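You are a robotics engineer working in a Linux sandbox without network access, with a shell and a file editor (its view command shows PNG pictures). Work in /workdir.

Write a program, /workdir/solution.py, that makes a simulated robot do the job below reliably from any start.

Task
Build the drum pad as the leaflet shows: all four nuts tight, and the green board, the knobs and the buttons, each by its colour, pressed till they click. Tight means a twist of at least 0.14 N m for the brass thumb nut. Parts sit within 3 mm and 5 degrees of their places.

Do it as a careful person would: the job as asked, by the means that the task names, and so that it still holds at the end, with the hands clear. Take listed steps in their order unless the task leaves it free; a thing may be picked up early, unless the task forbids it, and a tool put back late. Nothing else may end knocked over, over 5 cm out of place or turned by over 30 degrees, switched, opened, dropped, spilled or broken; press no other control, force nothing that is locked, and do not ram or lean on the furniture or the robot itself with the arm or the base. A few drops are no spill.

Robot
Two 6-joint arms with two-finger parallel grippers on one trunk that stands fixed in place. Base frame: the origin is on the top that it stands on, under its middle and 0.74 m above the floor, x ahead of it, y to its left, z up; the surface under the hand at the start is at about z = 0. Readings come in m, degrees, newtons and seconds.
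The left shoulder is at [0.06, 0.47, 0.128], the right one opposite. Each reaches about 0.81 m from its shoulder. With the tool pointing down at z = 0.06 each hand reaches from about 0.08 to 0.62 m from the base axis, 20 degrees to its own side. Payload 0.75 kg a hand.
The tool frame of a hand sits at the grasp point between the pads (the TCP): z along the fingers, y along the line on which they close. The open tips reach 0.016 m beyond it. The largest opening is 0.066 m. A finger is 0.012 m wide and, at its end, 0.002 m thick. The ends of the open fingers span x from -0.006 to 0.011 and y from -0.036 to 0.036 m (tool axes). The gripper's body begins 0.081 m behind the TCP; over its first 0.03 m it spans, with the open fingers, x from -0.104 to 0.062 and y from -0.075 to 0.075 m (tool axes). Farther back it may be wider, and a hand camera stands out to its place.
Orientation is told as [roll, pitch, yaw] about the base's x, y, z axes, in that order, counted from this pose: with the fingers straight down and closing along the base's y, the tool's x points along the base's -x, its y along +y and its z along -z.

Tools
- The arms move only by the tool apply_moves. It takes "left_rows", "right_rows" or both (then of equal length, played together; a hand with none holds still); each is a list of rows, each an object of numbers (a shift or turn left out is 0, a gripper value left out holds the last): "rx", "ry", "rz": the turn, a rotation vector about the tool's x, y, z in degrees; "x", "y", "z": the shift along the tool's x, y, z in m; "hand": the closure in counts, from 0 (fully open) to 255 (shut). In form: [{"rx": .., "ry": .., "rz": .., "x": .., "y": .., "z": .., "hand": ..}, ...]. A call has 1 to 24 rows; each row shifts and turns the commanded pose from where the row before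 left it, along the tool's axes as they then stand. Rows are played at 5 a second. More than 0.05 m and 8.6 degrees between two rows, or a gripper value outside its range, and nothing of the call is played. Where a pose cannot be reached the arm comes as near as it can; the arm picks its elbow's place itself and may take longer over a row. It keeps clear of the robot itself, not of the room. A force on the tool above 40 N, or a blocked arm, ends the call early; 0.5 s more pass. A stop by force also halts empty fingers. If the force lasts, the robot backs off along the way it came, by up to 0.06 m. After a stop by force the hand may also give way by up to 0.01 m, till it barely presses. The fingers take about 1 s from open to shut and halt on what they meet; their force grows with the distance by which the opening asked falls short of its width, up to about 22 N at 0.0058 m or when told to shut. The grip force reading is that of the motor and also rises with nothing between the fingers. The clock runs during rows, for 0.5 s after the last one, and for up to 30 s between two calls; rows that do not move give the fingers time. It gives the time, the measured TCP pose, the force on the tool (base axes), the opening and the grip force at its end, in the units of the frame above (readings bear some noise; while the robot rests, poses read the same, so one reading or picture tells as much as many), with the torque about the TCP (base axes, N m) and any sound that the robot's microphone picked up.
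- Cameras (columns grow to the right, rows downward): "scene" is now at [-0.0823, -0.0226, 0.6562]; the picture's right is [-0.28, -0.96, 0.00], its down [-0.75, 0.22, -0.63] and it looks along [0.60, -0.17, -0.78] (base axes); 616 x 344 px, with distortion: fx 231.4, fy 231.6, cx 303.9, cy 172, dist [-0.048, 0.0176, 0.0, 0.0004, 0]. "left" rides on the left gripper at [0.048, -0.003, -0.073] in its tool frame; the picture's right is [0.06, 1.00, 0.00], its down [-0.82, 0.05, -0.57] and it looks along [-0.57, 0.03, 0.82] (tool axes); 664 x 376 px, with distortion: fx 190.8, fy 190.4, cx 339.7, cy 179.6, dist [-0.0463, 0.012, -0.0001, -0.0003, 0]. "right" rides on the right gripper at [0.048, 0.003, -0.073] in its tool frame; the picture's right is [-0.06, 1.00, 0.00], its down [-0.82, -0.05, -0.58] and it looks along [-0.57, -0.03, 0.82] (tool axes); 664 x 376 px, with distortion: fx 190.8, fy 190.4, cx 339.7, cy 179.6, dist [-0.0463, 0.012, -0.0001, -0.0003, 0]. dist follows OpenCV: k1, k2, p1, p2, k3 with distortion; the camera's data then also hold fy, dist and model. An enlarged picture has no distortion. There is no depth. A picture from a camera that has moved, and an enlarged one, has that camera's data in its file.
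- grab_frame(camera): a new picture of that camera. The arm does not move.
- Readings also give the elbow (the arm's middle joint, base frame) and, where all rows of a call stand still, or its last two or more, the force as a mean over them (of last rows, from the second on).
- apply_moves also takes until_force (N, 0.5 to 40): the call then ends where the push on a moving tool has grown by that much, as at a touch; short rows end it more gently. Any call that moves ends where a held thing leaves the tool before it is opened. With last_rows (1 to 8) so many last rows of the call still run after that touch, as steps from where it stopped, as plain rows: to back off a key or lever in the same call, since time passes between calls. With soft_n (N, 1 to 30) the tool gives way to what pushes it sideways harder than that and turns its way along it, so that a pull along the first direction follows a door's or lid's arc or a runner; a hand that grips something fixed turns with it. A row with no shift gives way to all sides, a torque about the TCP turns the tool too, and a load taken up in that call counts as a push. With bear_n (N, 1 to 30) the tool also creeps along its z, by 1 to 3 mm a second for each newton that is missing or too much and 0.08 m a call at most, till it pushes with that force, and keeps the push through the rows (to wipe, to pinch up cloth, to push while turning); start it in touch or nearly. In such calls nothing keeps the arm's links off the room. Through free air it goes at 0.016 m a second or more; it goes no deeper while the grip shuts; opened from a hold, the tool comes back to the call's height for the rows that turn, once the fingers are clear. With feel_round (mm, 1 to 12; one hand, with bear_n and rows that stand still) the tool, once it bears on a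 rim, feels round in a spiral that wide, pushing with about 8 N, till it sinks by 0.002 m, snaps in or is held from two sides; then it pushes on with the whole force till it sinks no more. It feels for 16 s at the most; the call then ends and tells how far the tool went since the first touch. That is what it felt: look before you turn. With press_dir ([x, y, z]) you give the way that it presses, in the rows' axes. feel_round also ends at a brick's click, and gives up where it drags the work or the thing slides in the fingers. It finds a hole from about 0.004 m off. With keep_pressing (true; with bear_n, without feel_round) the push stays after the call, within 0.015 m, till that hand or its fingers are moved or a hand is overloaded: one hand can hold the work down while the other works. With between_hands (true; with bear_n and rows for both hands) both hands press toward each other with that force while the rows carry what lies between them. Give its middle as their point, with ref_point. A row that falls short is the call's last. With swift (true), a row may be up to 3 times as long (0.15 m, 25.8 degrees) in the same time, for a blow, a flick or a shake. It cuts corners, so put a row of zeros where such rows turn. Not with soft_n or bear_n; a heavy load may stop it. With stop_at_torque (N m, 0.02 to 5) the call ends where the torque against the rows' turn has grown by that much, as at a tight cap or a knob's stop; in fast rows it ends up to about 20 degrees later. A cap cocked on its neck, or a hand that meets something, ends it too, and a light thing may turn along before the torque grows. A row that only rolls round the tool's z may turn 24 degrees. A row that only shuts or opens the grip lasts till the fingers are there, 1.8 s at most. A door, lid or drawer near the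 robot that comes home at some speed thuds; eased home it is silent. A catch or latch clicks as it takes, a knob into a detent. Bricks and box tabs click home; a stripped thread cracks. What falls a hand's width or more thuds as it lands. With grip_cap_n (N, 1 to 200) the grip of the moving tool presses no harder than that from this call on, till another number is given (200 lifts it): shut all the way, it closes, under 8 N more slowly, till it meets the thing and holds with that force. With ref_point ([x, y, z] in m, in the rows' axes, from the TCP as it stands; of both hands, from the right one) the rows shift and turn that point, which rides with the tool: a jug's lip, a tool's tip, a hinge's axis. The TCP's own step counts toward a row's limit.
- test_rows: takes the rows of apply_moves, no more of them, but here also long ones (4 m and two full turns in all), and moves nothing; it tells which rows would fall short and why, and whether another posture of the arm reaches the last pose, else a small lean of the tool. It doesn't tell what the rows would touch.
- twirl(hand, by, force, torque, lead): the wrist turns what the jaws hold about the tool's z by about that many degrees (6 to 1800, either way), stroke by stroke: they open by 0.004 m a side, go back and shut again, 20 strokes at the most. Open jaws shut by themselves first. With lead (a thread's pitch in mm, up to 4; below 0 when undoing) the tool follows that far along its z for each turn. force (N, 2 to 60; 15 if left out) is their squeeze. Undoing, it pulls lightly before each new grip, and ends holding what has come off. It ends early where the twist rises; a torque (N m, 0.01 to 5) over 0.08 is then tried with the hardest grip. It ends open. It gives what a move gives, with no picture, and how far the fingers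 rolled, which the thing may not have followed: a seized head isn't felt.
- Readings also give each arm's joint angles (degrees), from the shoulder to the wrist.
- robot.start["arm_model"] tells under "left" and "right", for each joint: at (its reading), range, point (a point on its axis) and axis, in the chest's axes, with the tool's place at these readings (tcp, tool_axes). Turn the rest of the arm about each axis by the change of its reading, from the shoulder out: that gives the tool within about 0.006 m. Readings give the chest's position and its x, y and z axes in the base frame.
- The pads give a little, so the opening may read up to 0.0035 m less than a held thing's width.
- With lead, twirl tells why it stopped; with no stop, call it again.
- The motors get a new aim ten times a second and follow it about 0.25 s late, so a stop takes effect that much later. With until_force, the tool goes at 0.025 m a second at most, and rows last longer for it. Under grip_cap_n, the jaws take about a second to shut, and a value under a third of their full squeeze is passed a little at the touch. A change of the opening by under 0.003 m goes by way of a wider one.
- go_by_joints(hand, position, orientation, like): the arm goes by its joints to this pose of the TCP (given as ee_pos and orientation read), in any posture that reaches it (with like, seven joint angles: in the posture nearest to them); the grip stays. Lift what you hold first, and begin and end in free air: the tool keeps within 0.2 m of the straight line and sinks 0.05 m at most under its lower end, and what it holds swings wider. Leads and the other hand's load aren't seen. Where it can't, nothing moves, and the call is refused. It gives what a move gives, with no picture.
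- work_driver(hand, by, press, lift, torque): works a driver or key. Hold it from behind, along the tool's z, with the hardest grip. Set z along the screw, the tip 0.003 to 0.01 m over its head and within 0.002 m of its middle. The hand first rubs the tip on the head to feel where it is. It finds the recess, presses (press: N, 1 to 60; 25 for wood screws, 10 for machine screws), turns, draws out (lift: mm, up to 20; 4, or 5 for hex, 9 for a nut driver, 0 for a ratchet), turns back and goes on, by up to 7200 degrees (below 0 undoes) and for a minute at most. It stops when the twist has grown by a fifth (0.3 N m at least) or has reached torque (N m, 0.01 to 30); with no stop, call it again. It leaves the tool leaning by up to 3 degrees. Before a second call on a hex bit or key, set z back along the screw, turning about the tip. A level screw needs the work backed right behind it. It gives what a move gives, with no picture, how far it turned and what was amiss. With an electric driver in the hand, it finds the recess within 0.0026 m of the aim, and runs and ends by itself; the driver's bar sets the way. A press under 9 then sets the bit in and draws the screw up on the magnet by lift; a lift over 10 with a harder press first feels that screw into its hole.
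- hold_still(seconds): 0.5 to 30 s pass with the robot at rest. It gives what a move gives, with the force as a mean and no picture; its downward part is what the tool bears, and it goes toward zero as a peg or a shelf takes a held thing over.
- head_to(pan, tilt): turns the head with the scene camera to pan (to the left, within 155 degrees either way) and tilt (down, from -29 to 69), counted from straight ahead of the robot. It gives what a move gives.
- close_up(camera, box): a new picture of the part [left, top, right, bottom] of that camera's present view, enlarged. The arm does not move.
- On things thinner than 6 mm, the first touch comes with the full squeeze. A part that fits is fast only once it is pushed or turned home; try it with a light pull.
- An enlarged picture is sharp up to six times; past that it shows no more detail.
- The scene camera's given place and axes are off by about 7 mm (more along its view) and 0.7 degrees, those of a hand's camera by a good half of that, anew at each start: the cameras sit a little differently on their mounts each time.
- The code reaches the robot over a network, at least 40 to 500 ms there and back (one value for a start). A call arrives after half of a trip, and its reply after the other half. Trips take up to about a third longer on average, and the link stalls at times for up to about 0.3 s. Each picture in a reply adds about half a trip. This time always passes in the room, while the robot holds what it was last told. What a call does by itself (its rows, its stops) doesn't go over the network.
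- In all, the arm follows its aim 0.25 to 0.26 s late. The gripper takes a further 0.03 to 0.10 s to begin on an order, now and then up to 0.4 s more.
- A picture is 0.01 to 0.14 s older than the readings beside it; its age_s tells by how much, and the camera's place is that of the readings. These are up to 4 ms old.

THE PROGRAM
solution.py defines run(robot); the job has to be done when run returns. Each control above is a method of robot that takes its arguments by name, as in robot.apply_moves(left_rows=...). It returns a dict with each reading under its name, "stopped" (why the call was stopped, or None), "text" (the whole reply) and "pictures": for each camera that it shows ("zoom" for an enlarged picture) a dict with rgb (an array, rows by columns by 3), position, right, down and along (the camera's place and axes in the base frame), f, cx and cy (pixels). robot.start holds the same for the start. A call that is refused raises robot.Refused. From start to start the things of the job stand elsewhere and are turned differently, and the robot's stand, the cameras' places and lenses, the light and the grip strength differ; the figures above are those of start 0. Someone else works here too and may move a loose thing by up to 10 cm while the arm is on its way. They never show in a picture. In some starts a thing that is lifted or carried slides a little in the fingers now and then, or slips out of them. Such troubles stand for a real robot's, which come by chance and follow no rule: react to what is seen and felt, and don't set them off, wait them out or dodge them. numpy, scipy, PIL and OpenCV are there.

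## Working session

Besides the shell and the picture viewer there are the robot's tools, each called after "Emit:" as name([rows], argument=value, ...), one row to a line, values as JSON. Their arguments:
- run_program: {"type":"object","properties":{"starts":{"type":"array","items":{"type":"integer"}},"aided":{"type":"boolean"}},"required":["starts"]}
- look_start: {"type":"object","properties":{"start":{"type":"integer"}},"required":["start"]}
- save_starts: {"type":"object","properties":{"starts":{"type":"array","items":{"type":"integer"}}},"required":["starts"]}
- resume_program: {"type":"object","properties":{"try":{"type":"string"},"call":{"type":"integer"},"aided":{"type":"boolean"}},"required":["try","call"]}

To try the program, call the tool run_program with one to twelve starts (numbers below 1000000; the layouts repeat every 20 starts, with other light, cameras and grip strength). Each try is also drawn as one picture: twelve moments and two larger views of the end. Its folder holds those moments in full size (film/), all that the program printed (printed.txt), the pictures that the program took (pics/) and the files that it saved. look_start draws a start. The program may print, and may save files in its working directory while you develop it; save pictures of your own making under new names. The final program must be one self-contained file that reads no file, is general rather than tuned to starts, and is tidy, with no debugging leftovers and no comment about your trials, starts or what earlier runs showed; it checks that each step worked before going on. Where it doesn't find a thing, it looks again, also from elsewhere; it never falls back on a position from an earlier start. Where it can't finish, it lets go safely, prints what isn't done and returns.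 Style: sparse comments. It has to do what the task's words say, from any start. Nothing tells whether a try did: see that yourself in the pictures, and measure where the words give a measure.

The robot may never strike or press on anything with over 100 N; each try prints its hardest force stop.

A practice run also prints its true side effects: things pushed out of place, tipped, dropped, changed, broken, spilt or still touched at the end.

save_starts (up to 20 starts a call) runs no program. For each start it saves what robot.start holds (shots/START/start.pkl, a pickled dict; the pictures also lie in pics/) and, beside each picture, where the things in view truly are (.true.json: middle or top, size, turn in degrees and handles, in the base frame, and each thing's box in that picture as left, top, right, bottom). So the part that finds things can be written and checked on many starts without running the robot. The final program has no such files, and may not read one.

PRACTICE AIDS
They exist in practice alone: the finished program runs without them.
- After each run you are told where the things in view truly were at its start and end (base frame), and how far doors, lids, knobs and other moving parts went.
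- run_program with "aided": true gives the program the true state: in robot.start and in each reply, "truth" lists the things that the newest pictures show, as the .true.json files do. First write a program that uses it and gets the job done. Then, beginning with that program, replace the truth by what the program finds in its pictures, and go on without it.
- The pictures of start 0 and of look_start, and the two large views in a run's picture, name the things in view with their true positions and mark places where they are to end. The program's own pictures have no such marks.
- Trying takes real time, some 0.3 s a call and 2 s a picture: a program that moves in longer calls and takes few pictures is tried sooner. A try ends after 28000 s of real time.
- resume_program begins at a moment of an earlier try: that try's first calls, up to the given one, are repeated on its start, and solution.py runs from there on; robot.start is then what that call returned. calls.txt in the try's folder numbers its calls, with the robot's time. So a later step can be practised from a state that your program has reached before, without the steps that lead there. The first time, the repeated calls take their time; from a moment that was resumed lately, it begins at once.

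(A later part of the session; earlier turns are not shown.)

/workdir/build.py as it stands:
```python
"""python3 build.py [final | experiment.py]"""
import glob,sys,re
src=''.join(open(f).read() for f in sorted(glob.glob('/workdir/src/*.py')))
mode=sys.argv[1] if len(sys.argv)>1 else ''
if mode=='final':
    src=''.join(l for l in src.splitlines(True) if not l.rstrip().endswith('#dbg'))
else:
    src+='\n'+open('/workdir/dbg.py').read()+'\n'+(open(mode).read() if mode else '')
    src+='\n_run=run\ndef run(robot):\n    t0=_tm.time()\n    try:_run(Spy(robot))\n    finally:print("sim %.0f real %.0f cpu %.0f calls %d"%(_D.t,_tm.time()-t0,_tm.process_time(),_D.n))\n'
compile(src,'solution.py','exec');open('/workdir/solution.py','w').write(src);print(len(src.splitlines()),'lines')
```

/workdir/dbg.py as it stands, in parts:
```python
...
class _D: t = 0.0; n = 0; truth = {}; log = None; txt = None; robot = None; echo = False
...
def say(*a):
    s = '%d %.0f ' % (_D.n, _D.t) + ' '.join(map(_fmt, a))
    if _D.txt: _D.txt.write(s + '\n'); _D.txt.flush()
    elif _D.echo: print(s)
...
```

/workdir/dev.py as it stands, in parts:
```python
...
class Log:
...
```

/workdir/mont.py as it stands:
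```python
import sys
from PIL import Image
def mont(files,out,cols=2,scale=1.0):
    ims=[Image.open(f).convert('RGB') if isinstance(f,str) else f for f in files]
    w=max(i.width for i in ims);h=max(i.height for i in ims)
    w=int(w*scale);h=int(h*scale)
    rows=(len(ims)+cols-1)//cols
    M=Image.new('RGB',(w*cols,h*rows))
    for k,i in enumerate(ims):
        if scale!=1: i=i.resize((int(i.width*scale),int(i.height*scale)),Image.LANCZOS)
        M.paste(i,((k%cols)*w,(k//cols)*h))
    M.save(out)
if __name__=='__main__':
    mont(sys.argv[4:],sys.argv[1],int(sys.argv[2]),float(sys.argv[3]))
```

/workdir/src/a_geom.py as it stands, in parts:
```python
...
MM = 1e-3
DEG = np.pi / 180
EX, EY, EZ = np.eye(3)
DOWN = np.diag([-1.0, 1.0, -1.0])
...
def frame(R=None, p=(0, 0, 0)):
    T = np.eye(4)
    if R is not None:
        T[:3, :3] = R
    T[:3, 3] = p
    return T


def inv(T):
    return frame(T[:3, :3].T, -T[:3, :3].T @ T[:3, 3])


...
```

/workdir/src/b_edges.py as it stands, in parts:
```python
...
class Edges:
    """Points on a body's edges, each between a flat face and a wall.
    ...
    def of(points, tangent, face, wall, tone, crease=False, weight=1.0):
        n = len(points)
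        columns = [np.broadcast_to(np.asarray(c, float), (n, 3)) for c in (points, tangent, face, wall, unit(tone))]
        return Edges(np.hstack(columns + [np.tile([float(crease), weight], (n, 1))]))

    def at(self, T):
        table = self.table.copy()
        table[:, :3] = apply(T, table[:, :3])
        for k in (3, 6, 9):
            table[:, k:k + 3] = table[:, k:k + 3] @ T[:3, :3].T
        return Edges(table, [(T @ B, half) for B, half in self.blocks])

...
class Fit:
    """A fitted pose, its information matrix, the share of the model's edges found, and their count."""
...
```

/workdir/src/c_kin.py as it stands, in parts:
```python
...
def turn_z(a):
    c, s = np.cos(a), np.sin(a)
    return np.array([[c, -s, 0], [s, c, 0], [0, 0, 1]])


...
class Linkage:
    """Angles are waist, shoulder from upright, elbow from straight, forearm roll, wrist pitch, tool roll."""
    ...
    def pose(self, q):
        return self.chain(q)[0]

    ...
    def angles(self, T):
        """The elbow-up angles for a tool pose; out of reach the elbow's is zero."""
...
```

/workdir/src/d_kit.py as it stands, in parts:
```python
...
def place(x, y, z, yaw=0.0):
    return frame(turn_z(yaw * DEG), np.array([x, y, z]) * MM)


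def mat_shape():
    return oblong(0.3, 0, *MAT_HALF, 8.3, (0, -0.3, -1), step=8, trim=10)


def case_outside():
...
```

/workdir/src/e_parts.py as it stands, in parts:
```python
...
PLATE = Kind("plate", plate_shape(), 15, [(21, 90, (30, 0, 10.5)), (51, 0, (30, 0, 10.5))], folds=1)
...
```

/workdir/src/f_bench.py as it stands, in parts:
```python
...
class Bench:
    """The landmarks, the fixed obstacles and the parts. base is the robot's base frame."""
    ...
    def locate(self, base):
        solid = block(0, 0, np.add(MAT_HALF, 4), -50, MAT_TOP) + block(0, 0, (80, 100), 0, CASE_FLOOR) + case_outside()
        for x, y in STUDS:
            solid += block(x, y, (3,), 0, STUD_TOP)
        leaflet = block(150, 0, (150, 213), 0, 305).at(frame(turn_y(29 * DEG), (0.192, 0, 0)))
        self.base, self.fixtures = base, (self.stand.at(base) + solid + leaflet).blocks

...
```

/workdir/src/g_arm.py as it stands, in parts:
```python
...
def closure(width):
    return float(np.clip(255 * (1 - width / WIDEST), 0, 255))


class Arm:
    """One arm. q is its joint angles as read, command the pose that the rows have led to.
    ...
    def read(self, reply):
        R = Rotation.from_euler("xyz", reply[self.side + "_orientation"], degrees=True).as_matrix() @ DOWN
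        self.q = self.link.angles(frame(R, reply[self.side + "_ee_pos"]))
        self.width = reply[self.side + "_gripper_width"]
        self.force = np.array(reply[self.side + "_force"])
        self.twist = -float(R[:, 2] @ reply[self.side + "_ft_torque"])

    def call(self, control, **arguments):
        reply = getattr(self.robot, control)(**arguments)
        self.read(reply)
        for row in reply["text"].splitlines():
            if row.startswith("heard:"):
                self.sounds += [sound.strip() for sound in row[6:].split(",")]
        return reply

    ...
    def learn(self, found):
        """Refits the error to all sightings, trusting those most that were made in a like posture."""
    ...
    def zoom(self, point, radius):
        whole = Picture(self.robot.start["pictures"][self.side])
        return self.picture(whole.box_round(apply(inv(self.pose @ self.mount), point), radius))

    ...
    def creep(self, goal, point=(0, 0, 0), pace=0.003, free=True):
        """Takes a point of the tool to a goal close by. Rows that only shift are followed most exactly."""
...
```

```bash
cd /workdir && cat > tmp/t1.py <<'E'
import sys;sys.path.insert(0,'/workdir')
from dev import *
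for r in ['010_start4','010_start14','011_start14']:
    L=Log(r);print(r);last={}
    for n,v in L.calls.items():
        for t in v[2].get('truth') or []:
            if t['centre'][2]>.045 and t['centre'][2]<.075 and any(k in t['name'] for k in('board','knob','green','plate')):
                s=(tuple(t['centre']),t['yaw'],t['tilt'],tuple(t['foot_top_z']))
                if last.get(t['name'])!=s:print(' ',n,t['name'],s);last[t['name']]=s
print(t)
E
python3 tmp/t1.py
```

```text
010_start4
  40 encoder board ((0.326, -0.051, 0.067), -90.0, 1, (0.045, 0.089))
  41 encoder board ((0.327, -0.051, 0.067), -90.0, 1, (0.045, 0.089))
  43 encoder board ((0.326, -0.052, 0.06), -90.0, 0, (0.038, 0.082))
  44 encoder board ((0.326, -0.051, 0.056), -90.0, 1, (0.034, 0.078))
  46 encoder board ((0.326, -0.05, 0.054), -90.0, 1, (0.032, 0.077))
  47 encoder board ((0.327, -0.049, 0.052), -90.0, 1, (0.03, 0.074))
  48 encoder board ((0.326, -0.05, 0.049), -90.0, 0, (0.027, 0.071))
  115 top plate ((0.293, 0.182, 0.069), -90.0, 0, (0.06, 0.077))
  122 top plate ((0.291, -0.05, 0.074), -90.0, 1, (0.064, 0.084))
  126 top plate ((0.289, -0.049, 0.069), -90.0, 1, (0.058, 0.079))
  127 top plate ((0.289, -0.05, 0.067), -90.0, 1, (0.056, 0.077))
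  128 top plate ((0.289, -0.051, 0.063), -90.0, 0, (0.055, 0.071))
  142 green arcade button ((0.211, -0.191, 0.062), -10.0, 0, (0.048, 0.076))
  148 green arcade button ((0.285, -0.052, 0.073), -11.0, 0, (0.059, 0.088))
  149 green arcade button ((0.284, -0.051, 0.072), -11.0, 0, (0.058, 0.086))
  151 green arcade button ((0.284, -0.051, 0.07), -11.0, 0, (0.056, 0.084))
  152 green arcade button ((0.283, -0.051, 0.062), -11.0, 0, (0.047, 0.076))
  153 top plate ((0.289, -0.05, 0.063), -90.0, 0, (0.055, 0.071))
  153 green arcade button ((0.284, -0.049, 0.057), -10.0, 0, (0.043, 0.071))
  155 green arcade button ((0.284, -0.051, 0.057), -10.0, 0, (0.043, 0.071))
  157 top plate ((0.289, -0.051, 0.063), -90.0, 0, (0.055, 0.071))
  159 green arcade button ((0.284, -0.05, 0.057), -11.0, 1, (0.043, 0.071))
  161 top plate ((0.291, -0.051, 0.063), -90.0, 0, (0.055, 0.071))
  161 green arcade button ((0.285, -0.051, 0.057), -9.0, 0, (0.043, 0.071))
  171 encoder knob ((0.32, -0.208, 0.057), -37.0, 1, (0.049, 0.066))
  183 encoder knob ((0.327, -0.102, 0.073), -30.0, 1, (0.064, 0.081))
  184 encoder board ((0.326, -0.05, 0.049), -90.0, 1, (0.027, 0.071))
  184 encoder knob ((0.327, -0.102, 0.068), -29.0, 1, (0.059, 0.077))
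  185 encoder board ((0.327, -0.049, 0.049), -90.0, 1, (0.027, 0.071))
  185 green arcade button ((0.286, -0.051, 0.057), -9.0, 0, (0.043, 0.071))
  186 encoder board ((0.326, -0.05, 0.049), -89.0, 1, (0.027, 0.071))
  187 encoder board ((0.326, -0.05, 0.049), -89.0, 0, (0.027, 0.071))
  187 encoder knob ((0.327, -0.102, 0.068), -28.0, 0, (0.059, 0.077))
  188 green arcade button ((0.285, -0.051, 0.057), -9.0, 0, (0.043, 0.071))
  188 encoder knob ((0.327, -0.102, 0.068), -25.0, 0, (0.059, 0.077))
  189 top plate ((0.29, -0.051, 0.063), -90.0, 0, (0.055, 0.071))
  189 encoder board ((0.326, -0.05, 0.05), -89.0, 1, (0.027, 0.073))
  189 encoder knob ((0.327, -0.103, 0.068), -22.0, 1, (0.059, 0.077))
  190 encoder knob ((0.327, -0.102, 0.068), -22.0, 1, (0.059, 0.077))
  192 encoder board ((0.326, -0.05, 0.05), -89.0, 0, (0.028, 0.072))
  192 encoder knob ((0.327, -0.102, 0.069), -22.0, 0, (0.061, 0.078))
  218 top plate ((0.291, -0.051, 0.063), -90.0, 0, (0.055, 0.071))
  218 green arcade button ((0.286, -0.051, 0.057), -9.0, 0, (0.043, 0.071))
  218 encoder knob ((0.326, -0.102, 0.069), -23.0, 0, (0.061, 0.078))
  222 top plate ((0.291, -0.05, 0.063), -90.0, 0, (0.055, 0.071))
  222 encoder knob ((0.327, -0.102, 0.069), -23.0, 0, (0.061, 0.078))
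010_start14
  39 encoder board ((0.376, 0.047, 0.07), 90.0, 0, (0.048, 0.092))
  42 encoder board ((0.377, 0.049, 0.061), 90.0, 0, (0.039, 0.082))
  43 encoder board ((0.376, 0.049, 0.057), 90.0, 0, (0.035, 0.079))
  44 encoder board ((0.375, 0.05, 0.057), 90.0, 0, (0.035, 0.079))
  45 encoder board ((0.375, 0.05, 0.058), 90.0, 0, (0.036, 0.08))
  47 encoder board ((0.376, 0.051, 0.057), 90.0, 0, (0.035, 0.078))
  48 encoder board ((0.375, 0.051, 0.053), 90.0, 0, (0.031, 0.074))
  49 encoder board ((0.376, 0.05, 0.049), 90.0, 0, (0.027, 0.071))
  117 top plate ((0.341, 0.283, 0.068), -90.0, 0, (0.059, 0.076))
  127 top plate ((0.341, 0.048, 0.074), -90.0, 0, (0.065, 0.082))
  128 top plate ((0.341, 0.048, 0.073), -90.0, 0, (0.065, 0.082))
  129 top plate ((0.341, 0.048, 0.073), -90.0, 0, (0.065, 0.081))
  130 top plate ((0.341, 0.049, 0.073), -90.0, 0, (0.065, 0.081))
  132 top plate ((0.341, 0.049, 0.063), -90.0, 0, (0.055, 0.071))
  143 green arcade button ((0.29, -0.097, 0.064), -27.0, 0, (0.05, 0.078))
  149 green arcade button ((0.335, 0.049, 0.074), -21.0, 1, (0.06, 0.088))
  150 green arcade button ((0.336, 0.051, 0.073), -21.0, 1, (0.059, 0.087))
  151 green arcade button ((0.335, 0.05, 0.074), -21.0, 1, (0.06, 0.088))
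  153 green arcade button ((0.335, 0.049, 0.069), -21.0, 1, (0.055, 0.083))
  154 top plate ((0.341, 0.05, 0.063), -90.0, 0, (0.055, 0.071))
  154 green arcade button ((0.336, 0.051, 0.067), -21.0, 0, (0.053, 0.081))
  155 top plate ((0.341, 0.051, 0.063), -90.0, 0, (0.055, 0.071))
  155 green arcade button ((0.336, 0.051, 0.056), -20.0, 0, (0.042, 0.07))
  157 top plate ((0.341, 0.05, 0.063), -90.0, 0, (0.055, 0.071))
  157 green arcade button ((0.336, 0.05, 0.056), -20.0, 0, (0.042, 0.07))
  158 top plate ((0.34, 0.049, 0.063), -90.0, 0, (0.055, 0.071))
  158 green arcade button ((0.335, 0.049, 0.056), -20.0, 0, (0.042, 0.07))
  163 top plate ((0.341, 0.049, 0.063), -90.0, 0, (0.055, 0.071))
  163 green arcade button ((0.336, 0.049, 0.056), -20.0, 0, (0.042, 0.07))
  170 green arcade button ((0.336, 0.05, 0.056), -20.0, 0, (0.042, 0.07))
  172 encoder knob ((0.37, -0.08, 0.057), -33.0, 0, (0.049, 0.066))
  184 encoder knob ((0.376, -0.002, 0.071), -29.0, 1, (0.063, 0.08))
  185 encoder board ((0.376, 0.05, 0.049), 91.0, 1, (0.027, 0.071))
  185 encoder knob ((0.377, -0.002, 0.068), -29.0, 1, (0.059, 0.077))
  186 top plate ((0.341, 0.05, 0.063), -90.0, 0, (0.055, 0.071))
  187 encoder board ((0.376, 0.05, 0.049), 91.0, 0, (0.027, 0.07))
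  187 encoder knob ((0.377, -0.002, 0.068), -27.0, 0, (0.059, 0.077))
  188 encoder knob ((0.377, -0.002, 0.068), -22.0, 0, (0.059, 0.077))
  189 encoder board ((0.376, 0.05, 0.049), 91.0, 0, (0.027, 0.071))
  189 encoder knob ((0.377, -0.002, 0.068), -22.0, 0, (0.059, 0.076))
  190 green arcade button ((0.335, 0.05, 0.056), -20.0, 0, (0.042, 0.07))
  191 encoder knob ((0.377, -0.002, 0.068), -22.0, 0, (0.06, 0.077))
  193 encoder board ((0.376, 0.05, 0.049), 91.0, 0, (0.027, 0.07))
  193 green arcade button ((0.336, 0.05, 0.056), -20.0, 0, (0.042, 0.07))
  193 encoder knob ((0.376, -0.002, 0.068), -22.0, 0, (0.06, 0.077))
011_start14
  1 top plate ((0.341, 0.05, 0.063), -90.0, 0, (0.055, 0.071))
  1 encoder board ((0.376, 0.05, 0.049), 91.0, 0, (0.027, 0.07))
  1 green arcade button ((0.336, 0.05, 0.056), -20.0, 0, (0.042, 0.07))
  1 encoder knob ((0.376, -0.002, 0.068), -22.0, 0, (0.06, 0.077))
  24 top plate ((0.341, 0.051, 0.063), -90.0, 0, (0.055, 0.071))
  24 green arcade button ((0.336, 0.051, 0.056), -20.0, 0, (0.042, 0.07))
  29 top plate ((0.34, 0.05, 0.063), -90.0, 0, (0.055, 0.071))
  29 green arcade button ((0.335, 0.05, 0.056), -20.0, 0, (0.042, 0.07))
  31 top plate ((0.341, 0.051, 0.063), -90.0, 0, (0.055, 0.071))
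  31 encoder board ((0.376, 0.05, 0.049), 90.0, 0, (0.027, 0.07))
  31 green arcade button ((0.336, 0.051, 0.056), -20.0, 0, (0.042, 0.07))
  31 encoder knob ((0.376, -0.002, 0.068), -23.0, 0, (0.06, 0.077))
  38 encoder board ((0.376, 0.05, 0.049), 91.0, 0, (0.027, 0.07))
  38 encoder knob ((0.377, -0.002, 0.068), -22.0, 0, (0.059, 0.077))
  41 encoder board ((0.376, 0.05, 0.049), 91.0, 1, (0.027, 0.072))
  41 encoder knob ((0.377, -0.002, 0.068), -22.0, 1, (0.059, 0.077))
  42 encoder board ((0.376, 0.049, 0.051), 91.0, 2, (0.027, 0.075))
  42 encoder knob ((0.376, -0.003, 0.068), -22.0, 3, (0.059, 0.077))
  43 top plate ((0.34, 0.05, 0.063), -90.0, 0, (0.055, 0.071))
  43 encoder board ((0.376, 0.049, 0.052), 91.0, 3, (0.026, 0.077))
  43 green arcade button ((0.335, 0.05, 0.056), -20.0, 0, (0.042, 0.07))
  43 encoder knob ((0.376, -0.004, 0.068), -22.0, 4, (0.059, 0.078))
  44 top plate ((0.34, 0.049, 0.063), -90.0, 0, (0.055, 0.071))
  44 encoder board ((0.376, 0.048, 0.053), 91.0, 5, (0.026, 0.08))
  44 green arcade button ((0.335, 0.049, 0.056), -20.0, 0, (0.042, 0.07))
  44 encoder knob ((0.376, -0.005, 0.069), -22.0, 5, (0.059, 0.078))
  46 encoder board ((0.376, 0.05, 0.049), 91.0, 1, (0.027, 0.072))
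  46 encoder knob ((0.377, -0.002, 0.068), -22.0, 1, (0.059, 0.077))
  47 encoder board ((0.376, 0.05, 0.05), 90.0, 0, (0.028, 0.072))
  47 encoder knob ((0.376, -0.002, 0.069), -23.0, 0, (0.061, 0.078))
{'name': 'encoder knob', 'centre': [0.313, -0.169, 0.018], 'size': [0.021, 0.021, 0.017], 'yaw': 106.0, 'tilt': 0, 'foot_top_z': [0.009, 0.026]}
```

```bash
cd /workdir && cat > exp/restore.py <<'E'
def restore(robot,n_of):
    import sys;sys.path.insert(0,'/workdir');import dev
    s=_os.getcwd().split('start')[-1].split('_')[0];Lg=dev.Log('010_start'+s);now=robot.start;robot.start=Lg.start;c=Lg.of('truth')[0][2]
    n=n_of(Lg);n0=max(k for k in Lg.meta if k<=n);m=Lg.meta[n0]
    bench=Bench([Linkage(robot.start,s).shoulder for s in('left','right')]);bench.locate(m['base'])
    bench.landmarks=mat_shape()+Edges(blocks=case_outside().blocks)+PLATE.shape.at(place(0,0,54.3))
    A=Arm(robot,'right',bench);A.mount=m['mount'];A.told_mount=inv(A.link.pose([v for k,v in Lg.of('move') if k<n0][-1]['q']))@Lg.pic(n0).told
    for k,v in sorted(Lg.meta.items()):
        if k<n and v['side']=='right' and v['found'] and v['found'][2]>.45:A.q=A.link.angles(Lg.pic(k).told@inv(A.told_mount));A.learn(Fit(*v['found']))
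    k,mv=[(k,v) for k,v in Lg.of('move') if k<=n][-1]
    A.read(Lg.calls[k][2]);A.command=mv['command'];A.tracked=True
    def tr(name):return [((np.array(t['centre'])-c)/MM,t['yaw'],t['tilt'],t['foot_top_z']) for t in _D.truth if name in t['name'] and t['centre'][2]>.045]
    return A,tr
E
cat exp/restore.py > exp/e3.py; cat >> exp/e3.py <<'E'
def run(robot):
    A,tr=restore(robot,lambda Lg:min(k for k,v in Lg.calls.items() if v[0]=='twirl')-1)
    def roll(to,pre=None,step=23.9,**k):
        d=to-A.link.angles(A.command)[5]/DEG;n=int(abs(d)/step)+1
        rows=([{'hand':closure(pre)}] if pre is not None else [])+[{'rz':d/n}]*n+[{'x':0}]*3
        r=A.call('apply_moves',right_rows=rows,**k);A.command=A.command@frame(turn_z(d*DEG))
        say('roll',to,A.pose[:3,3]/MM,'lag %.2f'%((A.link.angles(A.command)-A.q)[5]/DEG),'twist %.3f'%A.twist,A.width/MM,r['right_grip_force'],A.force,*tr('nut')[0])
    hi=0
    for i in range(11):
        roll(160,0,grip_cap_n=12)
        if abs(A.twist)>.16:hi+=1;A.zoom(np.array([-.065,-.085,.066]),.02)
        if hi>=2:break
        roll(-160 if not hi else 100,.029)
        A.creep(A.pose[:3,3]-EZ*.7*MM)
    for cap in(8,16,20,200):
        roll(0,.029)
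        roll(1,0,grip_cap_n=cap)
        for a in(2,3,5,8,12,20):roll(a)
    roll(0,.029);A.zoom(np.array([-.065,-.085,.066]),.02)
E
python3 build.py exp/e3.py
```

```text
1137 lines
```

Emit:
resume_program(try="010_start14", call=218, aided=true)

```text
start 14: the program ran to its end; ended at 487 s after 67 calls; force stops 0; side effects: none; picture: runs/012_start14/film.png
truly, at the start (base frame, m): block battery middle [0.364, -0.132, 0.017], turned -172.0 degrees; small loudspeaker middle [0.347, -0.26, 0.017], turned -85.0 degrees; top plate middle [0.34, 0.282, 0.029], turned -90.0 degrees; encoder board middle [0.491, -0.134, 0.038], turned 86.0 degrees; brass thumb nut middle [0.146, 0.179, 0.007], turned -96.0 degrees; brass thumb nut middle [0.211, 0.032, 0.016], turned -70.0 degrees; brass thumb nut middle [0.138, -0.08, 0.007], turned -4.0 degrees; brass thumb nut middle [0.174, -0.031, 0.016], turned 79.0 degrees; yellow arcade button middle [0.21, -0.23, 0.023], turned 110.0 degrees; green arcade button middle [0.289, -0.096, 0.023], turned -26.0 degrees; yellow arcade button middle [0.272, -0.265, 0.023], turned 171.0 degrees; red arcade button middle [0.267, -0.169, 0.023], turned -101.0 degrees; blue arcade button middle [0.111, -0.225, 0.014], turned 177.0 degrees; red arcade button middle [0.229, -0.083, 0.023], turned 169.0 degrees; encoder knob middle [0.37, -0.08, 0.018], turned -33.0 degrees; encoder knob middle [0.313, -0.169, 0.018], turned 106.0 degrees
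truly, at the end (base frame, m): block battery middle [0.322, 0.041, 0.029], turned -95.0 degrees; small loudspeaker middle [0.422, -0.249, 0.017], turned -82.0 degrees; top plate middle [0.354, 0.078, 0.063], turned -95.0 degrees; encoder board middle [0.391, 0.074, 0.049], turned 85.0 degrees; brass thumb nut middle [0.146, 0.179, 0.007], turned -96.0 degrees; brass thumb nut middle [0.211, 0.032, 0.016], turned -70.0 degrees; brass thumb nut middle [0.138, -0.08, 0.007], turned -4.0 degrees; brass thumb nut middle [0.283, -0.002, 0.064], turned 57.0 degrees; yellow arcade button middle [0.21, -0.23, 0.023], turned 110.0 degrees; green arcade button middle [0.349, 0.078, 0.056], turned -22.0 degrees; yellow arcade button middle [0.272, -0.265, 0.023], turned 171.0 degrees; red arcade button middle [0.267, -0.169, 0.023], turned -101.0 degrees; blue arcade button middle [0.111, -0.225, 0.014], turned 177.0 degrees; red arcade button middle [0.229, -0.083, 0.023], turned 169.0 degrees; encoder knob middle [0.386, 0.022, 0.068], turned -28.0 degrees; encoder knob middle [0.313, -0.169, 0.018], turned 106.0 degrees
sim 486 real 649 cpu 1 calls 67
```

```bash
cd /workdir && cat runs/012_start14/say.txt
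```

```text
1 311 roll 160 [-62.5 -85.5 82.0] lag 0.48 twist 0.071 20.80 12.90 [-4.0 -9.6 3.3] [-65.0 -85.0 69.0] -82.00 0 [0.062, 0.075]
2 316 roll -160 [-61.3 -83.2 80.9] lag -0.54 twist -0.107 28.80 0.10 [-1.4 -2.2 0.0] [-65.0 -85.0 69.0] -82.00 0 [0.062, 0.075]
3 317   creep [0.0 0.0 -0.7] miss [-0.1 0.0 0.6]
4 322 roll 160 [-62.3 -83.0 79.5] lag 0.70 twist 0.073 20.80 11.50 [0.2 0.8 1.7] [-65.0 -85.0 68.0] -48.00 0 [0.062, 0.075]
5 326 roll -160 [-62.2 -83.7 79.5] lag -0.36 twist -0.044 28.80 0.00 [-2.4 -3.7 -0.2] [-65.0 -85.0 68.0] -48.00 0 [0.062, 0.075]
6 328   creep [0.0 0.0 -0.7] miss [0.0 0.0 0.7]
7 333 roll 160 [-62.5 -83.2 77.8] lag 0.35 twist 0.083 20.80 11.70 [0.0 0.2 -0.4] [-65.0 -85.0 68.0] -17.00 0 [0.061, 0.074]
8 337 roll -160 [-62.4 -83.6 78.4] lag -0.22 twist -0.074 28.80 0.10 [0.6 2.3 0.9] [-65.0 -85.0 68.0] -17.00 0 [0.061, 0.074]
9 339   creep [0.0 0.0 -0.7] miss [0.3 0.8 0.4]
10 344 roll 160 [-62.0 -80.5 76.3] lag 0.39 twist 0.097 20.50 10.30 [0.9 1.8 -0.7] [-65.0 -85.0 67.0] 28.00 0 [0.06, 0.073]
11 348 roll -160 [-63.7 -84.6 76.1] lag -0.29 twist -0.066 28.60 0.10 [-1.2 -2.6 0.7] [-65.0 -85.0 67.0] 27.00 0 [0.06, 0.073]
12 349   creep [0.0 0.0 -0.7] miss [0.2 0.3 0.7]
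13 354 roll 160 [-62.7 -84.3 74.8] lag 0.10 twist 0.064 20.60 11.50 [3.7 6.3 0.0] [-65.0 -85.0 66.0] 70.00 0 [0.06, 0.073]
14 359 roll -160 [-62.7 -86.0 75.0] lag -0.46 twist -0.145 28.70 0.00 [0.9 3.0 0.0] [-65.0 -85.0 66.0] 70.00 0 [0.06, 0.073]
15 360   creep [0.0 0.0 -0.7] miss [-0.3 -0.1 0.2]
16 365 roll 160 [-62.6 -84.6 74.1] lag 0.66 twist 0.112 21.40 12.10 [1.7 2.5 0.0] [-65.0 -85.0 65.0] 114.00 0 [0.059, 0.072]
17 369 roll -160 [-62.9 -87.2 74.3] lag -0.23 twist -0.065 29.30 0.10 [0.0 0.5 -1.9] [-65.0 -85.0 65.0] 114.00 0 [0.059, 0.072]
18 371   creep [0.0 0.0 -0.7] miss [0.3 0.5 0.6]
19 376 roll 160 [-62.7 -85.2 73.9] lag 0.40 twist 0.119 20.90 11.50 [2.4 5.6 0.6] [-65.0 -85.0 65.0] 161.00 0 [0.058, 0.071]
20 380 roll -160 [-62.1 -89.7 74.2] lag -0.06 twist -0.070 28.90 0.00 [-0.4 0.0 -0.1] [-65.0 -85.0 65.0] 176.00 0 [0.058, 0.071]
21 382   creep [0.0 0.0 -0.7] miss [-0.0 0.1 0.6]
22 386    > apply_moves stopped in row 17 (right hand): the held thing left the tool; the commanded pose is now the measured one
22 386 roll 160 [-77.6 -77.5 75.1] lag 3.21 twist -0.096 0.00 19.50 [1.2 2.9 1.3] [-65.0 -87.0 64.0] 49.00 0 [0.058, 0.071]
23 391 roll -160 [-53.4 -93.5 75.9] lag 2.64 twist -0.118 27.60 0.00 [2.3 -12.2 0.0] [-63.0 -61.0 64.0] 44.00 0 [0.058, 0.071]
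24 392   creep [0.0 0.0 -0.7] miss [0.5 0.5 0.4]
25 398 roll 160 [-65.9 -84.2 69.5] lag 3.88 twist 0.048 0.00 0.20 [-0.4 -2.4 2.3] [-63.0 -61.0 64.0] 44.00 0 [0.058, 0.071]
26 402 roll -160 [-47.8 -94.9 69.4] lag 2.95 twist -0.159 27.60 0.10 [4.0 -5.7 0.9] [-63.0 -61.0 64.0] 43.00 0 [0.058, 0.071]
27 404   creep [0.0 0.0 -0.7] miss [0.1 0.2 0.6]
28 409 roll 160 [-81.9 -76.8 64.7] lag 3.90 twist 0.055 0.00 0.00 [-8.5 -7.4 3.5] [-63.0 -61.0 64.0] 43.00 0 [0.058, 0.071]
29 414 roll -160 [-39.5 -95.7 64.7] lag 2.64 twist -0.108 27.70 0.10 [4.7 -5.1 1.2] [-63.0 -59.0 64.0] 44.00 0 [0.058, 0.071]
30 415   creep [0.0 0.0 -0.7] miss [0.3 0.4 0.5]
31 421 roll 160 [-83.8 -71.5 60.1] lag 3.82 twist 0.142 0.00 19.40 [-12.3 -6.7 3.3] [-63.0 -59.0 64.0] 44.00 0 [0.058, 0.071]
32 426 roll -160 [-41.4 -90.4 60.8] lag 2.90 twist -0.164 28.10 0.10 [3.0 -4.7 2.7] [-58.0 -52.0 64.0] 43.00 0 [0.058, 0.071]
33 427   creep [0.0 0.0 -0.7] miss [-0.3 0.4 0.6]
34 430 roll 0 [-92.2 -64.8 60.3] lag 3.53 twist 0.080 26.80 0.10 [-13.0 -5.6 8.0] [-58.0 -52.0 64.0] 57.00 0 [0.058, 0.071]
35 432 roll 1 [-79.2 -69.4 59.6] lag 3.69 twist 0.143 0.00 0.00 [-7.9 -4.2 7.5] [-58.0 -52.0 64.0] 57.00 0 [0.058, 0.071]
36 434 roll 2 [-79.3 -69.3 59.5] lag 3.83 twist 0.143 0.00 0.00 [-6.9 -4.8 8.7] [-58.0 -52.0 64.0] 57.00 0 [0.058, 0.071]
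37 436 roll 3 [-79.2 -69.2 59.5] lag 3.61 twist 0.111 0.00 0.10 [-8.2 -4.7 7.5] [-58.0 -52.0 64.0] 57.00 0 [0.058, 0.071]
38 437 roll 5 [-79.3 -69.1 59.4] lag 3.79 twist 0.122 0.00 0.00 [-7.7 -4.2 9.2] [-58.0 -52.0 64.0] 57.00 0 [0.058, 0.071]
39 439 roll 8 [-76.8 -70.3 58.2] lag 3.74 twist 0.133 0.10 2.10 [-4.8 0.1 7.7] [-58.0 -52.0 64.0] 57.00 0 [0.058, 0.071]
40 440 roll 12 [-77.2 -70.0 58.1] lag 3.79 twist 0.134 0.20 2.10 [-4.9 -1.3 6.6] [-58.0 -52.0 64.0] 57.00 0 [0.058, 0.071]
41 442 roll 20 [-78.0 -69.3 58.0] lag 4.00 twist 0.142 0.10 2.20 [-6.6 -0.7 7.7] [-58.0 -52.0 64.0] 57.00 0 [0.058, 0.071]
42 444 roll 0 [-63.4 -76.5 55.7] lag 3.27 twist -0.086 29.20 0.10 [-1.7 -2.1 2.7] [-58.0 -52.0 64.0] 57.00 0 [0.058, 0.071]
43 447 roll 1 [-75.8 -71.0 55.2] lag 3.60 twist 0.122 0.60 10.40 [-4.7 -0.3 3.1] [-58.0 -52.0 64.0] 57.00 0 [0.058, 0.071]
44 448 roll 2 [-76.1 -70.9 55.2] lag 3.86 twist 0.128 0.20 9.50 [-4.6 -0.6 2.5] [-57.0 -52.0 64.0] 57.00 0 [0.058, 0.071]
45 450 roll 3 [-76.3 -70.8 55.3] lag 4.01 twist 0.101 0.00 8.00 [-7.1 -5.0 2.0] [-57.0 -52.0 64.0] 57.00 0 [0.058, 0.071]
46 451 roll 5 [-76.5 -70.7 55.2] lag 4.16 twist 0.109 0.00 7.30 [-5.4 -1.3 3.8] [-57.0 -52.0 64.0] 57.00 0 [0.058, 0.071]
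47 453 roll 8 [-77.3 -70.4 55.0] lag 4.14 twist 0.106 0.00 7.10 [-5.3 -0.4 3.5] [-57.0 -52.0 64.0] 57.00 0 [0.058, 0.071]
48 454 roll 12 [-77.8 -70.2 55.0] lag 3.80 twist 0.117 0.00 5.50 [-4.3 1.3 4.3] [-57.0 -52.0 64.0] 57.00 0 [0.058, 0.071]
49 456 roll 20 [-78.8 -69.3 55.2] lag 4.05 twist 0.086 0.00 4.10 [-4.4 1.2 5.2] [-57.0 -52.0 64.0] 57.00 0 [0.058, 0.071]
50 458 roll 0 [-64.3 -77.0 53.1] lag 3.21 twist -0.046 29.00 0.00 [-3.8 -6.6 -0.8] [-57.0 -52.0 64.0] 57.00 0 [0.058, 0.071]
51 461 roll 1 [-76.4 -71.6 53.2] lag 3.82 twist 0.122 0.00 8.50 [-6.0 -4.1 2.3] [-57.0 -52.0 64.0] 57.00 0 [0.058, 0.071]
52 462 roll 2 [-76.6 -71.6 53.2] lag 3.82 twist 0.088 0.00 7.40 [-4.9 -1.0 3.9] [-57.0 -52.0 64.0] 57.00 0 [0.058, 0.071]
53 464 roll 3 [-76.7 -71.4 53.2] lag 3.90 twist 0.086 0.00 7.70 [-7.3 -2.1 2.9] [-57.0 -52.0 64.0] 57.00 0 [0.058, 0.071]
54 465 roll 5 [-77.0 -71.4 53.2] lag 4.17 twist 0.161 0.00 7.00 [-7.4 -3.9 3.3] [-57.0 -52.0 64.0] 57.00 0 [0.058, 0.071]
55 467 roll 8 [-77.5 -71.0 53.2] lag 3.81 twist 0.098 0.00 5.60 [-6.3 -1.9 3.2] [-57.0 -52.0 64.0] 57.00 0 [0.058, 0.071]
56 469 roll 12 [-78.2 -70.5 53.0] lag 3.75 twist 0.143 0.00 4.80 [-6.0 -3.1 1.3] [-57.0 -52.0 64.0] 57.00 0 [0.058, 0.071]
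57 470 roll 20 [-79.1 -69.9 53.1] lag 3.76 twist 0.104 0.00 3.50 [-5.3 0.9 3.3] [-57.0 -52.0 64.0] 57.00 0 [0.058, 0.071]
58 472 roll 0 [-64.2 -76.2 52.9] lag 2.91 twist -0.067 29.00 0.20 [0.0 0.6 1.0] [-57.0 -52.0 64.0] 57.00 0 [0.058, 0.071]
59 474 roll 1 [-77.3 -71.9 52.9] lag 3.85 twist 0.082 0.00 19.70 [-2.8 2.2 5.8] [-57.0 -52.0 64.0] 57.00 0 [0.058, 0.071]
60 476 roll 2 [-77.4 -71.9 52.8] lag 3.74 twist 0.121 0.00 19.30 [-6.8 -3.8 2.6] [-57.0 -52.0 64.0] 57.00 0 [0.058, 0.071]
61 478 roll 3 [-77.4 -71.7 52.8] lag 3.57 twist 0.097 0.00 19.30 [-2.7 2.0 6.9] [-57.0 -52.0 64.0] 57.00 0 [0.058, 0.071]
62 479 roll 5 [-77.7 -71.6 52.8] lag 4.02 twist 0.081 0.00 19.90 [-6.8 -5.0 2.0] [-57.0 -52.0 64.0] 57.00 0 [0.058, 0.071]
63 481 roll 8 [-77.7 -71.3 52.9] lag 3.52 twist 0.090 0.00 19.50 [-5.7 -1.9 2.7] [-57.0 -52.0 64.0] 57.00 0 [0.058, 0.071]
64 482 roll 12 [-78.1 -70.9 52.9] lag 3.69 twist 0.089 0.00 20.00 [-6.8 -4.2 1.8] [-57.0 -52.0 64.0] 57.00 0 [0.058, 0.071]
65 484 roll 20 [-79.1 -70.3 52.7] lag 3.89 twist 0.119 0.00 19.70 [-6.6 -2.1 3.2] [-57.0 -52.0 64.0] 57.00 0 [0.058, 0.071]
66 486 roll 0 [-63.4 -76.2 52.7] lag 3.28 twist -0.019 29.00 0.10 [-0.2 -0.8 1.3] [-57.0 -52.0 64.0] 57.00 0 [0.058, 0.071]
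```

```bash
cd /workdir && sed -n '1,3p;215,240p' runs/012_start14/calls.txt | cut -c1-120; cat exp/restore.py > exp/e3.py; cat >> exp/e3.py <<'E'
def run(robot):
    A,tr=restore(robot,lambda Lg:218)
    import dev;Lg=dev.Log('012_start14');A.read(Lg.calls[18][2]);A.command=dict(Lg.of('move'))[18]['command']
    def roll(d,pre=None,step=23.9,rest=3,**k):
        n=int(abs(d)/step)+1
        rows=([{'hand':closure(pre)}] if pre is not None else [])+[{'rz':d/n}]*n+[{'x':0}]*rest
        r=A.call('apply_moves',right_rows=rows,**k);A.command=A.command@frame(turn_z(d*DEG))
        say('roll',d,A.pose[:3,3]/MM,A.q[5]/DEG,'lag %.2f'%((A.link.angles(A.command)-A.q)[5]/DEG),'twist %.3f'%A.twist,A.width/MM,r['right_grip_force'],A.force,*tr('nut')[0][:2],tr('plate')[0][1])
        return r['stopped']
    def again():
        q=A.link.angles(A.command);q[5]=A.q[5];T=A.link.pose(q);roll(0,.031)
        A.call("go_by_joints", hand=A.side, position=T[:3, 3].tolist(), orientation=Rotation.from_matrix(T[:3, :3] @ DOWN).as_euler("xyz", degrees=True).tolist());A.command=T;roll(0)
    if roll(320,0,grip_cap_n=12,stop_at_torque=.12):again()
    roll(-160-A.q[5]/DEG,.031)
    roll(60,0)
    for i in range(14):
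        roll(8)
        if A.twist>.2:break
    roll(4);roll(-3);roll(-100)
    if roll(150,stop_at_torque=.12):roll(0);again()
    else:roll(0,.031)
    roll(-30);roll(2,0,grip_cap_n=200)
    for a in(1,1,1,2,2,3,4,6):roll(a)
    roll(0,.031);A.zoom(np.array([-.065,-.085,.066]),.02)
E
python3 build.py exp/e3.py
```

```text
1 0.8 s go_by_joints
2 2.8 s apply_moves
3 3.8 s go_by_joints
215 305.0 s apply_moves
216 306.3 s apply_moves
217 307.4 s apply_moves
218 307.7 s close_up
219 311.1 s apply_moves
220 315.7 s apply_moves
221 317.0 s apply_moves
222 322.0 s apply_moves
223 326.5 s apply_moves
224 327.9 s apply_moves
225 332.7 s apply_moves
226 337.2 s apply_moves
227 338.6 s apply_moves
228 343.6 s apply_moves
229 348.1 s apply_moves
230 349.4 s apply_moves
231 354.2 s apply_moves
232 358.8 s apply_moves
233 360.1 s apply_moves
234 364.9 s apply_moves
235 369.4 s apply_moves
236 370.7 s apply_moves
237 375.7 s apply_moves
238 380.2 s apply_moves
239 381.6 s apply_moves
240 386.3 s apply_moves
1142 lines
```

Emit:
resume_program(try="012_start14", call=236, aided=true)

```text
start 14: the program ran to its end; ended at 442 s after 37 calls; force stops 0; side effects: pad plate is still touched; picture: runs/013_start14/film.png
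truly, at the start (base frame, m): block battery middle [0.364, -0.132, 0.017], turned -172.0 degrees; small loudspeaker middle [0.347, -0.26, 0.017], turned -85.0 degrees; top plate middle [0.34, 0.282, 0.029], turned -90.0 degrees; encoder board middle [0.491, -0.134, 0.038], turned 86.0 degrees; brass thumb nut middle [0.146, 0.179, 0.007], turned -96.0 degrees; brass thumb nut middle [0.211, 0.032, 0.016], turned -70.0 degrees; brass thumb nut middle [0.138, -0.08, 0.007], turned -4.0 degrees; brass thumb nut middle [0.174, -0.031, 0.016], turned 79.0 degrees; yellow arcade button middle [0.21, -0.23, 0.023], turned 110.0 degrees; green arcade button middle [0.289, -0.096, 0.023], turned -26.0 degrees; yellow arcade button middle [0.272, -0.265, 0.023], turned 171.0 degrees; red arcade button middle [0.267, -0.169, 0.023], turned -101.0 degrees; blue arcade button middle [0.111, -0.225, 0.014], turned 177.0 degrees; red arcade button middle [0.229, -0.083, 0.023], turned 169.0 degrees; encoder knob middle [0.37, -0.08, 0.018], turned -33.0 degrees; encoder knob middle [0.313, -0.169, 0.018], turned 106.0 degrees
truly, at the end (base frame, m): block battery middle [0.31, 0.012, 0.029], turned -90.0 degrees; small loudspeaker middle [0.422, -0.249, 0.017], turned -82.0 degrees; top plate middle [0.339, 0.051, 0.063], turned -90.0 degrees; encoder board middle [0.376, 0.05, 0.049], turned 91.0 degrees; brass thumb nut middle [0.146, 0.179, 0.007], turned -96.0 degrees; brass thumb nut middle [0.211, 0.032, 0.016], turned -70.0 degrees; brass thumb nut middle [0.138, -0.08, 0.007], turned -4.0 degrees; brass thumb nut middle [0.275, -0.035, 0.064], turned 26.0 degrees; yellow arcade button middle [0.21, -0.23, 0.023], turned 110.0 degrees; green arcade button middle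 [0.334, 0.051, 0.056], turned -20.0 degrees; yellow arcade button middle [0.272, -0.265, 0.023], turned 171.0 degrees; red arcade button middle [0.267, -0.169, 0.023], turned -101.0 degrees; blue arcade button middle [0.111, -0.225, 0.014], turned 177.0 degrees; red arcade button middle [0.229, -0.083, 0.023], turned 169.0 degrees; encoder knob middle [0.376, -0.002, 0.068], turned -22.0 degrees; encoder knob middle [0.313, -0.169, 0.018], turned 106.0 degrees
sim 442 real 315 cpu 1 calls 37
```

```bash
cd /workdir; cat runs/013_start14/say.txt
```

```text
1 378 roll 320 [-62.6 -85.2 74.0] 159.49 lag 0.46 twist 0.084 20.90 11.80 [2.8 6.4 -0.2] [-65.0 -85.0 65.0] 161.00 -90.00
2 383 roll -319.49 [-61.9 -88.3 73.9] -159.31 lag -0.23 twist -0.067 30.80 0.10 [4.5 6.5 1.4] [-65.0 -85.0 65.0] 161.00 -90.00
3 386 roll 60 [-66.3 -85.6 74.2] -100.03 lag 0.49 twist 0.116 21.40 11.70 [0.1 1.0 -0.1] [-65.0 -85.0 65.0] 102.00 -90.00
4 387 roll 8 [-66.4 -85.3 74.2] -92.01 lag 0.46 twist 0.069 21.40 12.50 [1.4 4.1 -0.6] [-65.0 -85.0 65.0] 94.00 -90.00
5 389 roll 8 [-66.5 -85.0 74.2] -84.01 lag 0.47 twist 0.106 21.40 12.00 [-1.1 0.1 -0.1] [-65.0 -85.0 65.0] 86.00 -90.00
6 390 roll 8 [-66.5 -84.6 74.1] -76.17 lag 0.63 twist 0.086 21.40 12.60 [2.7 7.2 0.5] [-65.0 -85.0 65.0] 78.00 -90.00
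7 392 roll 8 [-66.5 -84.4 74.2] -68.08 lag 0.54 twist 0.148 21.40 12.20 [-1.2 1.0 0.8] [-65.0 -85.0 65.0] 71.00 -90.00
8 394 roll 8 [-65.8 -85.1 74.2] -60.22 lag 0.68 twist 0.110 21.20 12.30 [1.1 3.4 0.1] [-65.0 -85.0 65.0] 69.00 -90.00
9 395 roll 8 [-65.4 -86.1 74.2] -52.13 lag 0.59 twist 0.133 20.80 11.30 [-1.2 -0.9 -0.3] [-65.0 -85.0 65.0] 69.00 -90.00
10 397 roll 8 [-65.4 -86.3 74.2] -44.01 lag 0.46 twist 0.139 20.80 10.60 [2.9 6.1 0.8] [-65.0 -85.0 64.0] 64.00 -90.00
11 398 roll 8 [-65.4 -86.9 74.2] -36.16 lag 0.61 twist 0.161 20.80 10.70 [-0.3 -1.1 0.2] [-65.0 -85.0 64.0] 59.00 -90.00
12 400 roll 8 [-65.4 -87.1 74.5] -27.82 lag 0.28 twist 0.085 20.90 11.00 [3.3 4.6 2.2] [-65.0 -85.0 64.0] 55.00 -90.00
13 401 roll 8 [-66.1 -88.0 74.0] -20.07 lag 0.52 twist 0.101 20.60 10.50 [-0.3 -1.9 0.6] [-65.0 -85.0 64.0] 55.00 -90.00
14 403 roll 8 [-66.9 -88.7 73.7] -12.00 lag 0.46 twist 0.067 20.30 12.30 [0.7 -0.8 1.7] [-65.0 -85.0 64.0] 55.00 -90.00
15 405 roll 8 [-67.2 -89.2 74.0] -4.37 lag 0.83 twist 0.173 20.30 12.10 [-1.9 -4.7 1.5] [-65.0 -85.0 64.0] 51.00 -90.00
16 406 roll 8 [-68.4 -89.3 73.9] 3.97 lag 0.49 twist 0.139 19.80 11.40 [-0.8 -1.0 3.1] [-65.0 -85.0 64.0] 48.00 -90.00
17 408 roll 8 [-69.1 -88.5 73.9] 12.06 lag 0.40 twist 0.036 20.00 11.00 [-0.9 0.3 4.9] [-65.0 -85.0 64.0] 42.00 -90.00
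18 410 roll 4 [-68.9 -87.7 73.5] 15.85 lag 0.60 twist 0.088 20.00 11.60 [1.7 2.3 4.8] [-65.0 -85.0 64.0] 42.00 -90.00
19 411 roll -3 [-68.7 -87.9 73.6] 14.18 lag -0.72 twist -0.132 20.00 11.30 [-2.3 -2.2 0.2] [-65.0 -85.0 64.0] 44.00 -90.00
20 413 roll -100 [-59.8 -89.1 74.0] -86.19 lag -0.36 twist -0.082 20.20 11.50 [1.3 -1.3 0.8] [-65.0 -85.0 65.0] 139.00 -90.00
21 417    > apply_moves stopped in row 7 (right hand): the torque grew by the amount asked; the commanded pose is now the measured one
21 417 roll 150 [-71.8 -86.0 74.0] 41.38 lag 22.07 twist -0.073 19.00 11.70 [0.0 0.7 2.3] [-65.0 -85.0 64.0] 31.00 -90.00
22 419 roll 0 [-71.8 -86.1 74.0] 41.09 lag 22.37 twist -0.047 18.80 11.00 [0.8 1.9 0.8] [-65.0 -85.0 64.0] 31.00 -90.00
23 421 roll 0 [-70.3 -86.8 74.1] 40.71 lag 22.75 twist -0.078 30.70 0.10 [-0.9 -0.7 -0.5] [-65.0 -85.0 64.0] 31.00 -90.00
25 423 roll 0 [-67.4 -84.5 73.8] 40.76 lag 0.33 twist 0.085 30.80 0.20 [2.1 4.5 1.3] [-65.0 -85.0 64.0] 31.00 -90.00
26 425 roll -30 [-67.2 -86.2 73.7] 11.47 lag -0.39 twist -0.054 30.70 0.00 [-1.1 -0.2 -0.4] [-65.0 -85.0 64.0] 31.00 -90.00
27 427 roll 2 [-67.2 -86.0 73.5] 12.60 lag 0.49 twist 0.076 20.40 25.10 [-0.5 0.2 -0.7] [-65.0 -85.0 64.0] 31.00 -90.00
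28 429 roll 1 [-67.4 -86.0 73.5] 13.69 lag 0.40 twist 0.067 20.40 25.40 [0.1 0.0 -0.3] [-65.0 -85.0 64.0] 31.00 -90.00
29 430 roll 1 [-67.5 -86.0 73.5] 14.64 lag 0.44 twist 0.123 20.40 24.80 [-1.9 -1.1 -0.7] [-65.0 -85.0 64.0] 31.00 -90.00
30 432 roll 1 [-67.5 -86.0 73.5] 15.62 lag 0.46 twist 0.145 20.40 25.00 [3.5 7.0 3.9] [-65.0 -85.0 64.0] 30.00 -90.00
31 433 roll 2 [-67.6 -86.1 73.6] 17.58 lag 0.50 twist 0.166 20.40 25.00 [0.0 1.4 -0.4] [-65.0 -85.0 64.0] 30.00 -90.00
32 435 roll 2 [-67.7 -86.0 73.9] 19.61 lag 0.47 twist 0.102 20.40 25.20 [-3.1 -4.2 0.5] [-65.0 -85.0 64.0] 29.00 -90.00
33 436 roll 3 [-67.8 -86.0 73.9] 22.61 lag 0.47 twist 0.131 20.40 24.90 [0.4 0.1 0.7] [-65.0 -85.0 64.0] 29.00 -90.00
34 438 roll 4 [-68.0 -85.8 73.9] 26.65 lag 0.44 twist 0.153 20.40 24.80 [-0.3 -0.8 0.2] [-65.0 -85.0 64.0] 27.00 -90.00
35 440 roll 6 [-68.4 -85.8 73.6] 32.67 lag 0.42 twist 0.152 20.00 25.10 [-2.8 -2.6 -0.7] [-65.0 -85.0 64.0] 26.00 -90.00
36 442 roll 0 [-65.9 -85.8 73.8] 32.86 lag 0.23 twist 0.066 31.00 0.00 [2.0 3.2 0.9] [-65.0 -85.0 64.0] 26.00 -90.00
```

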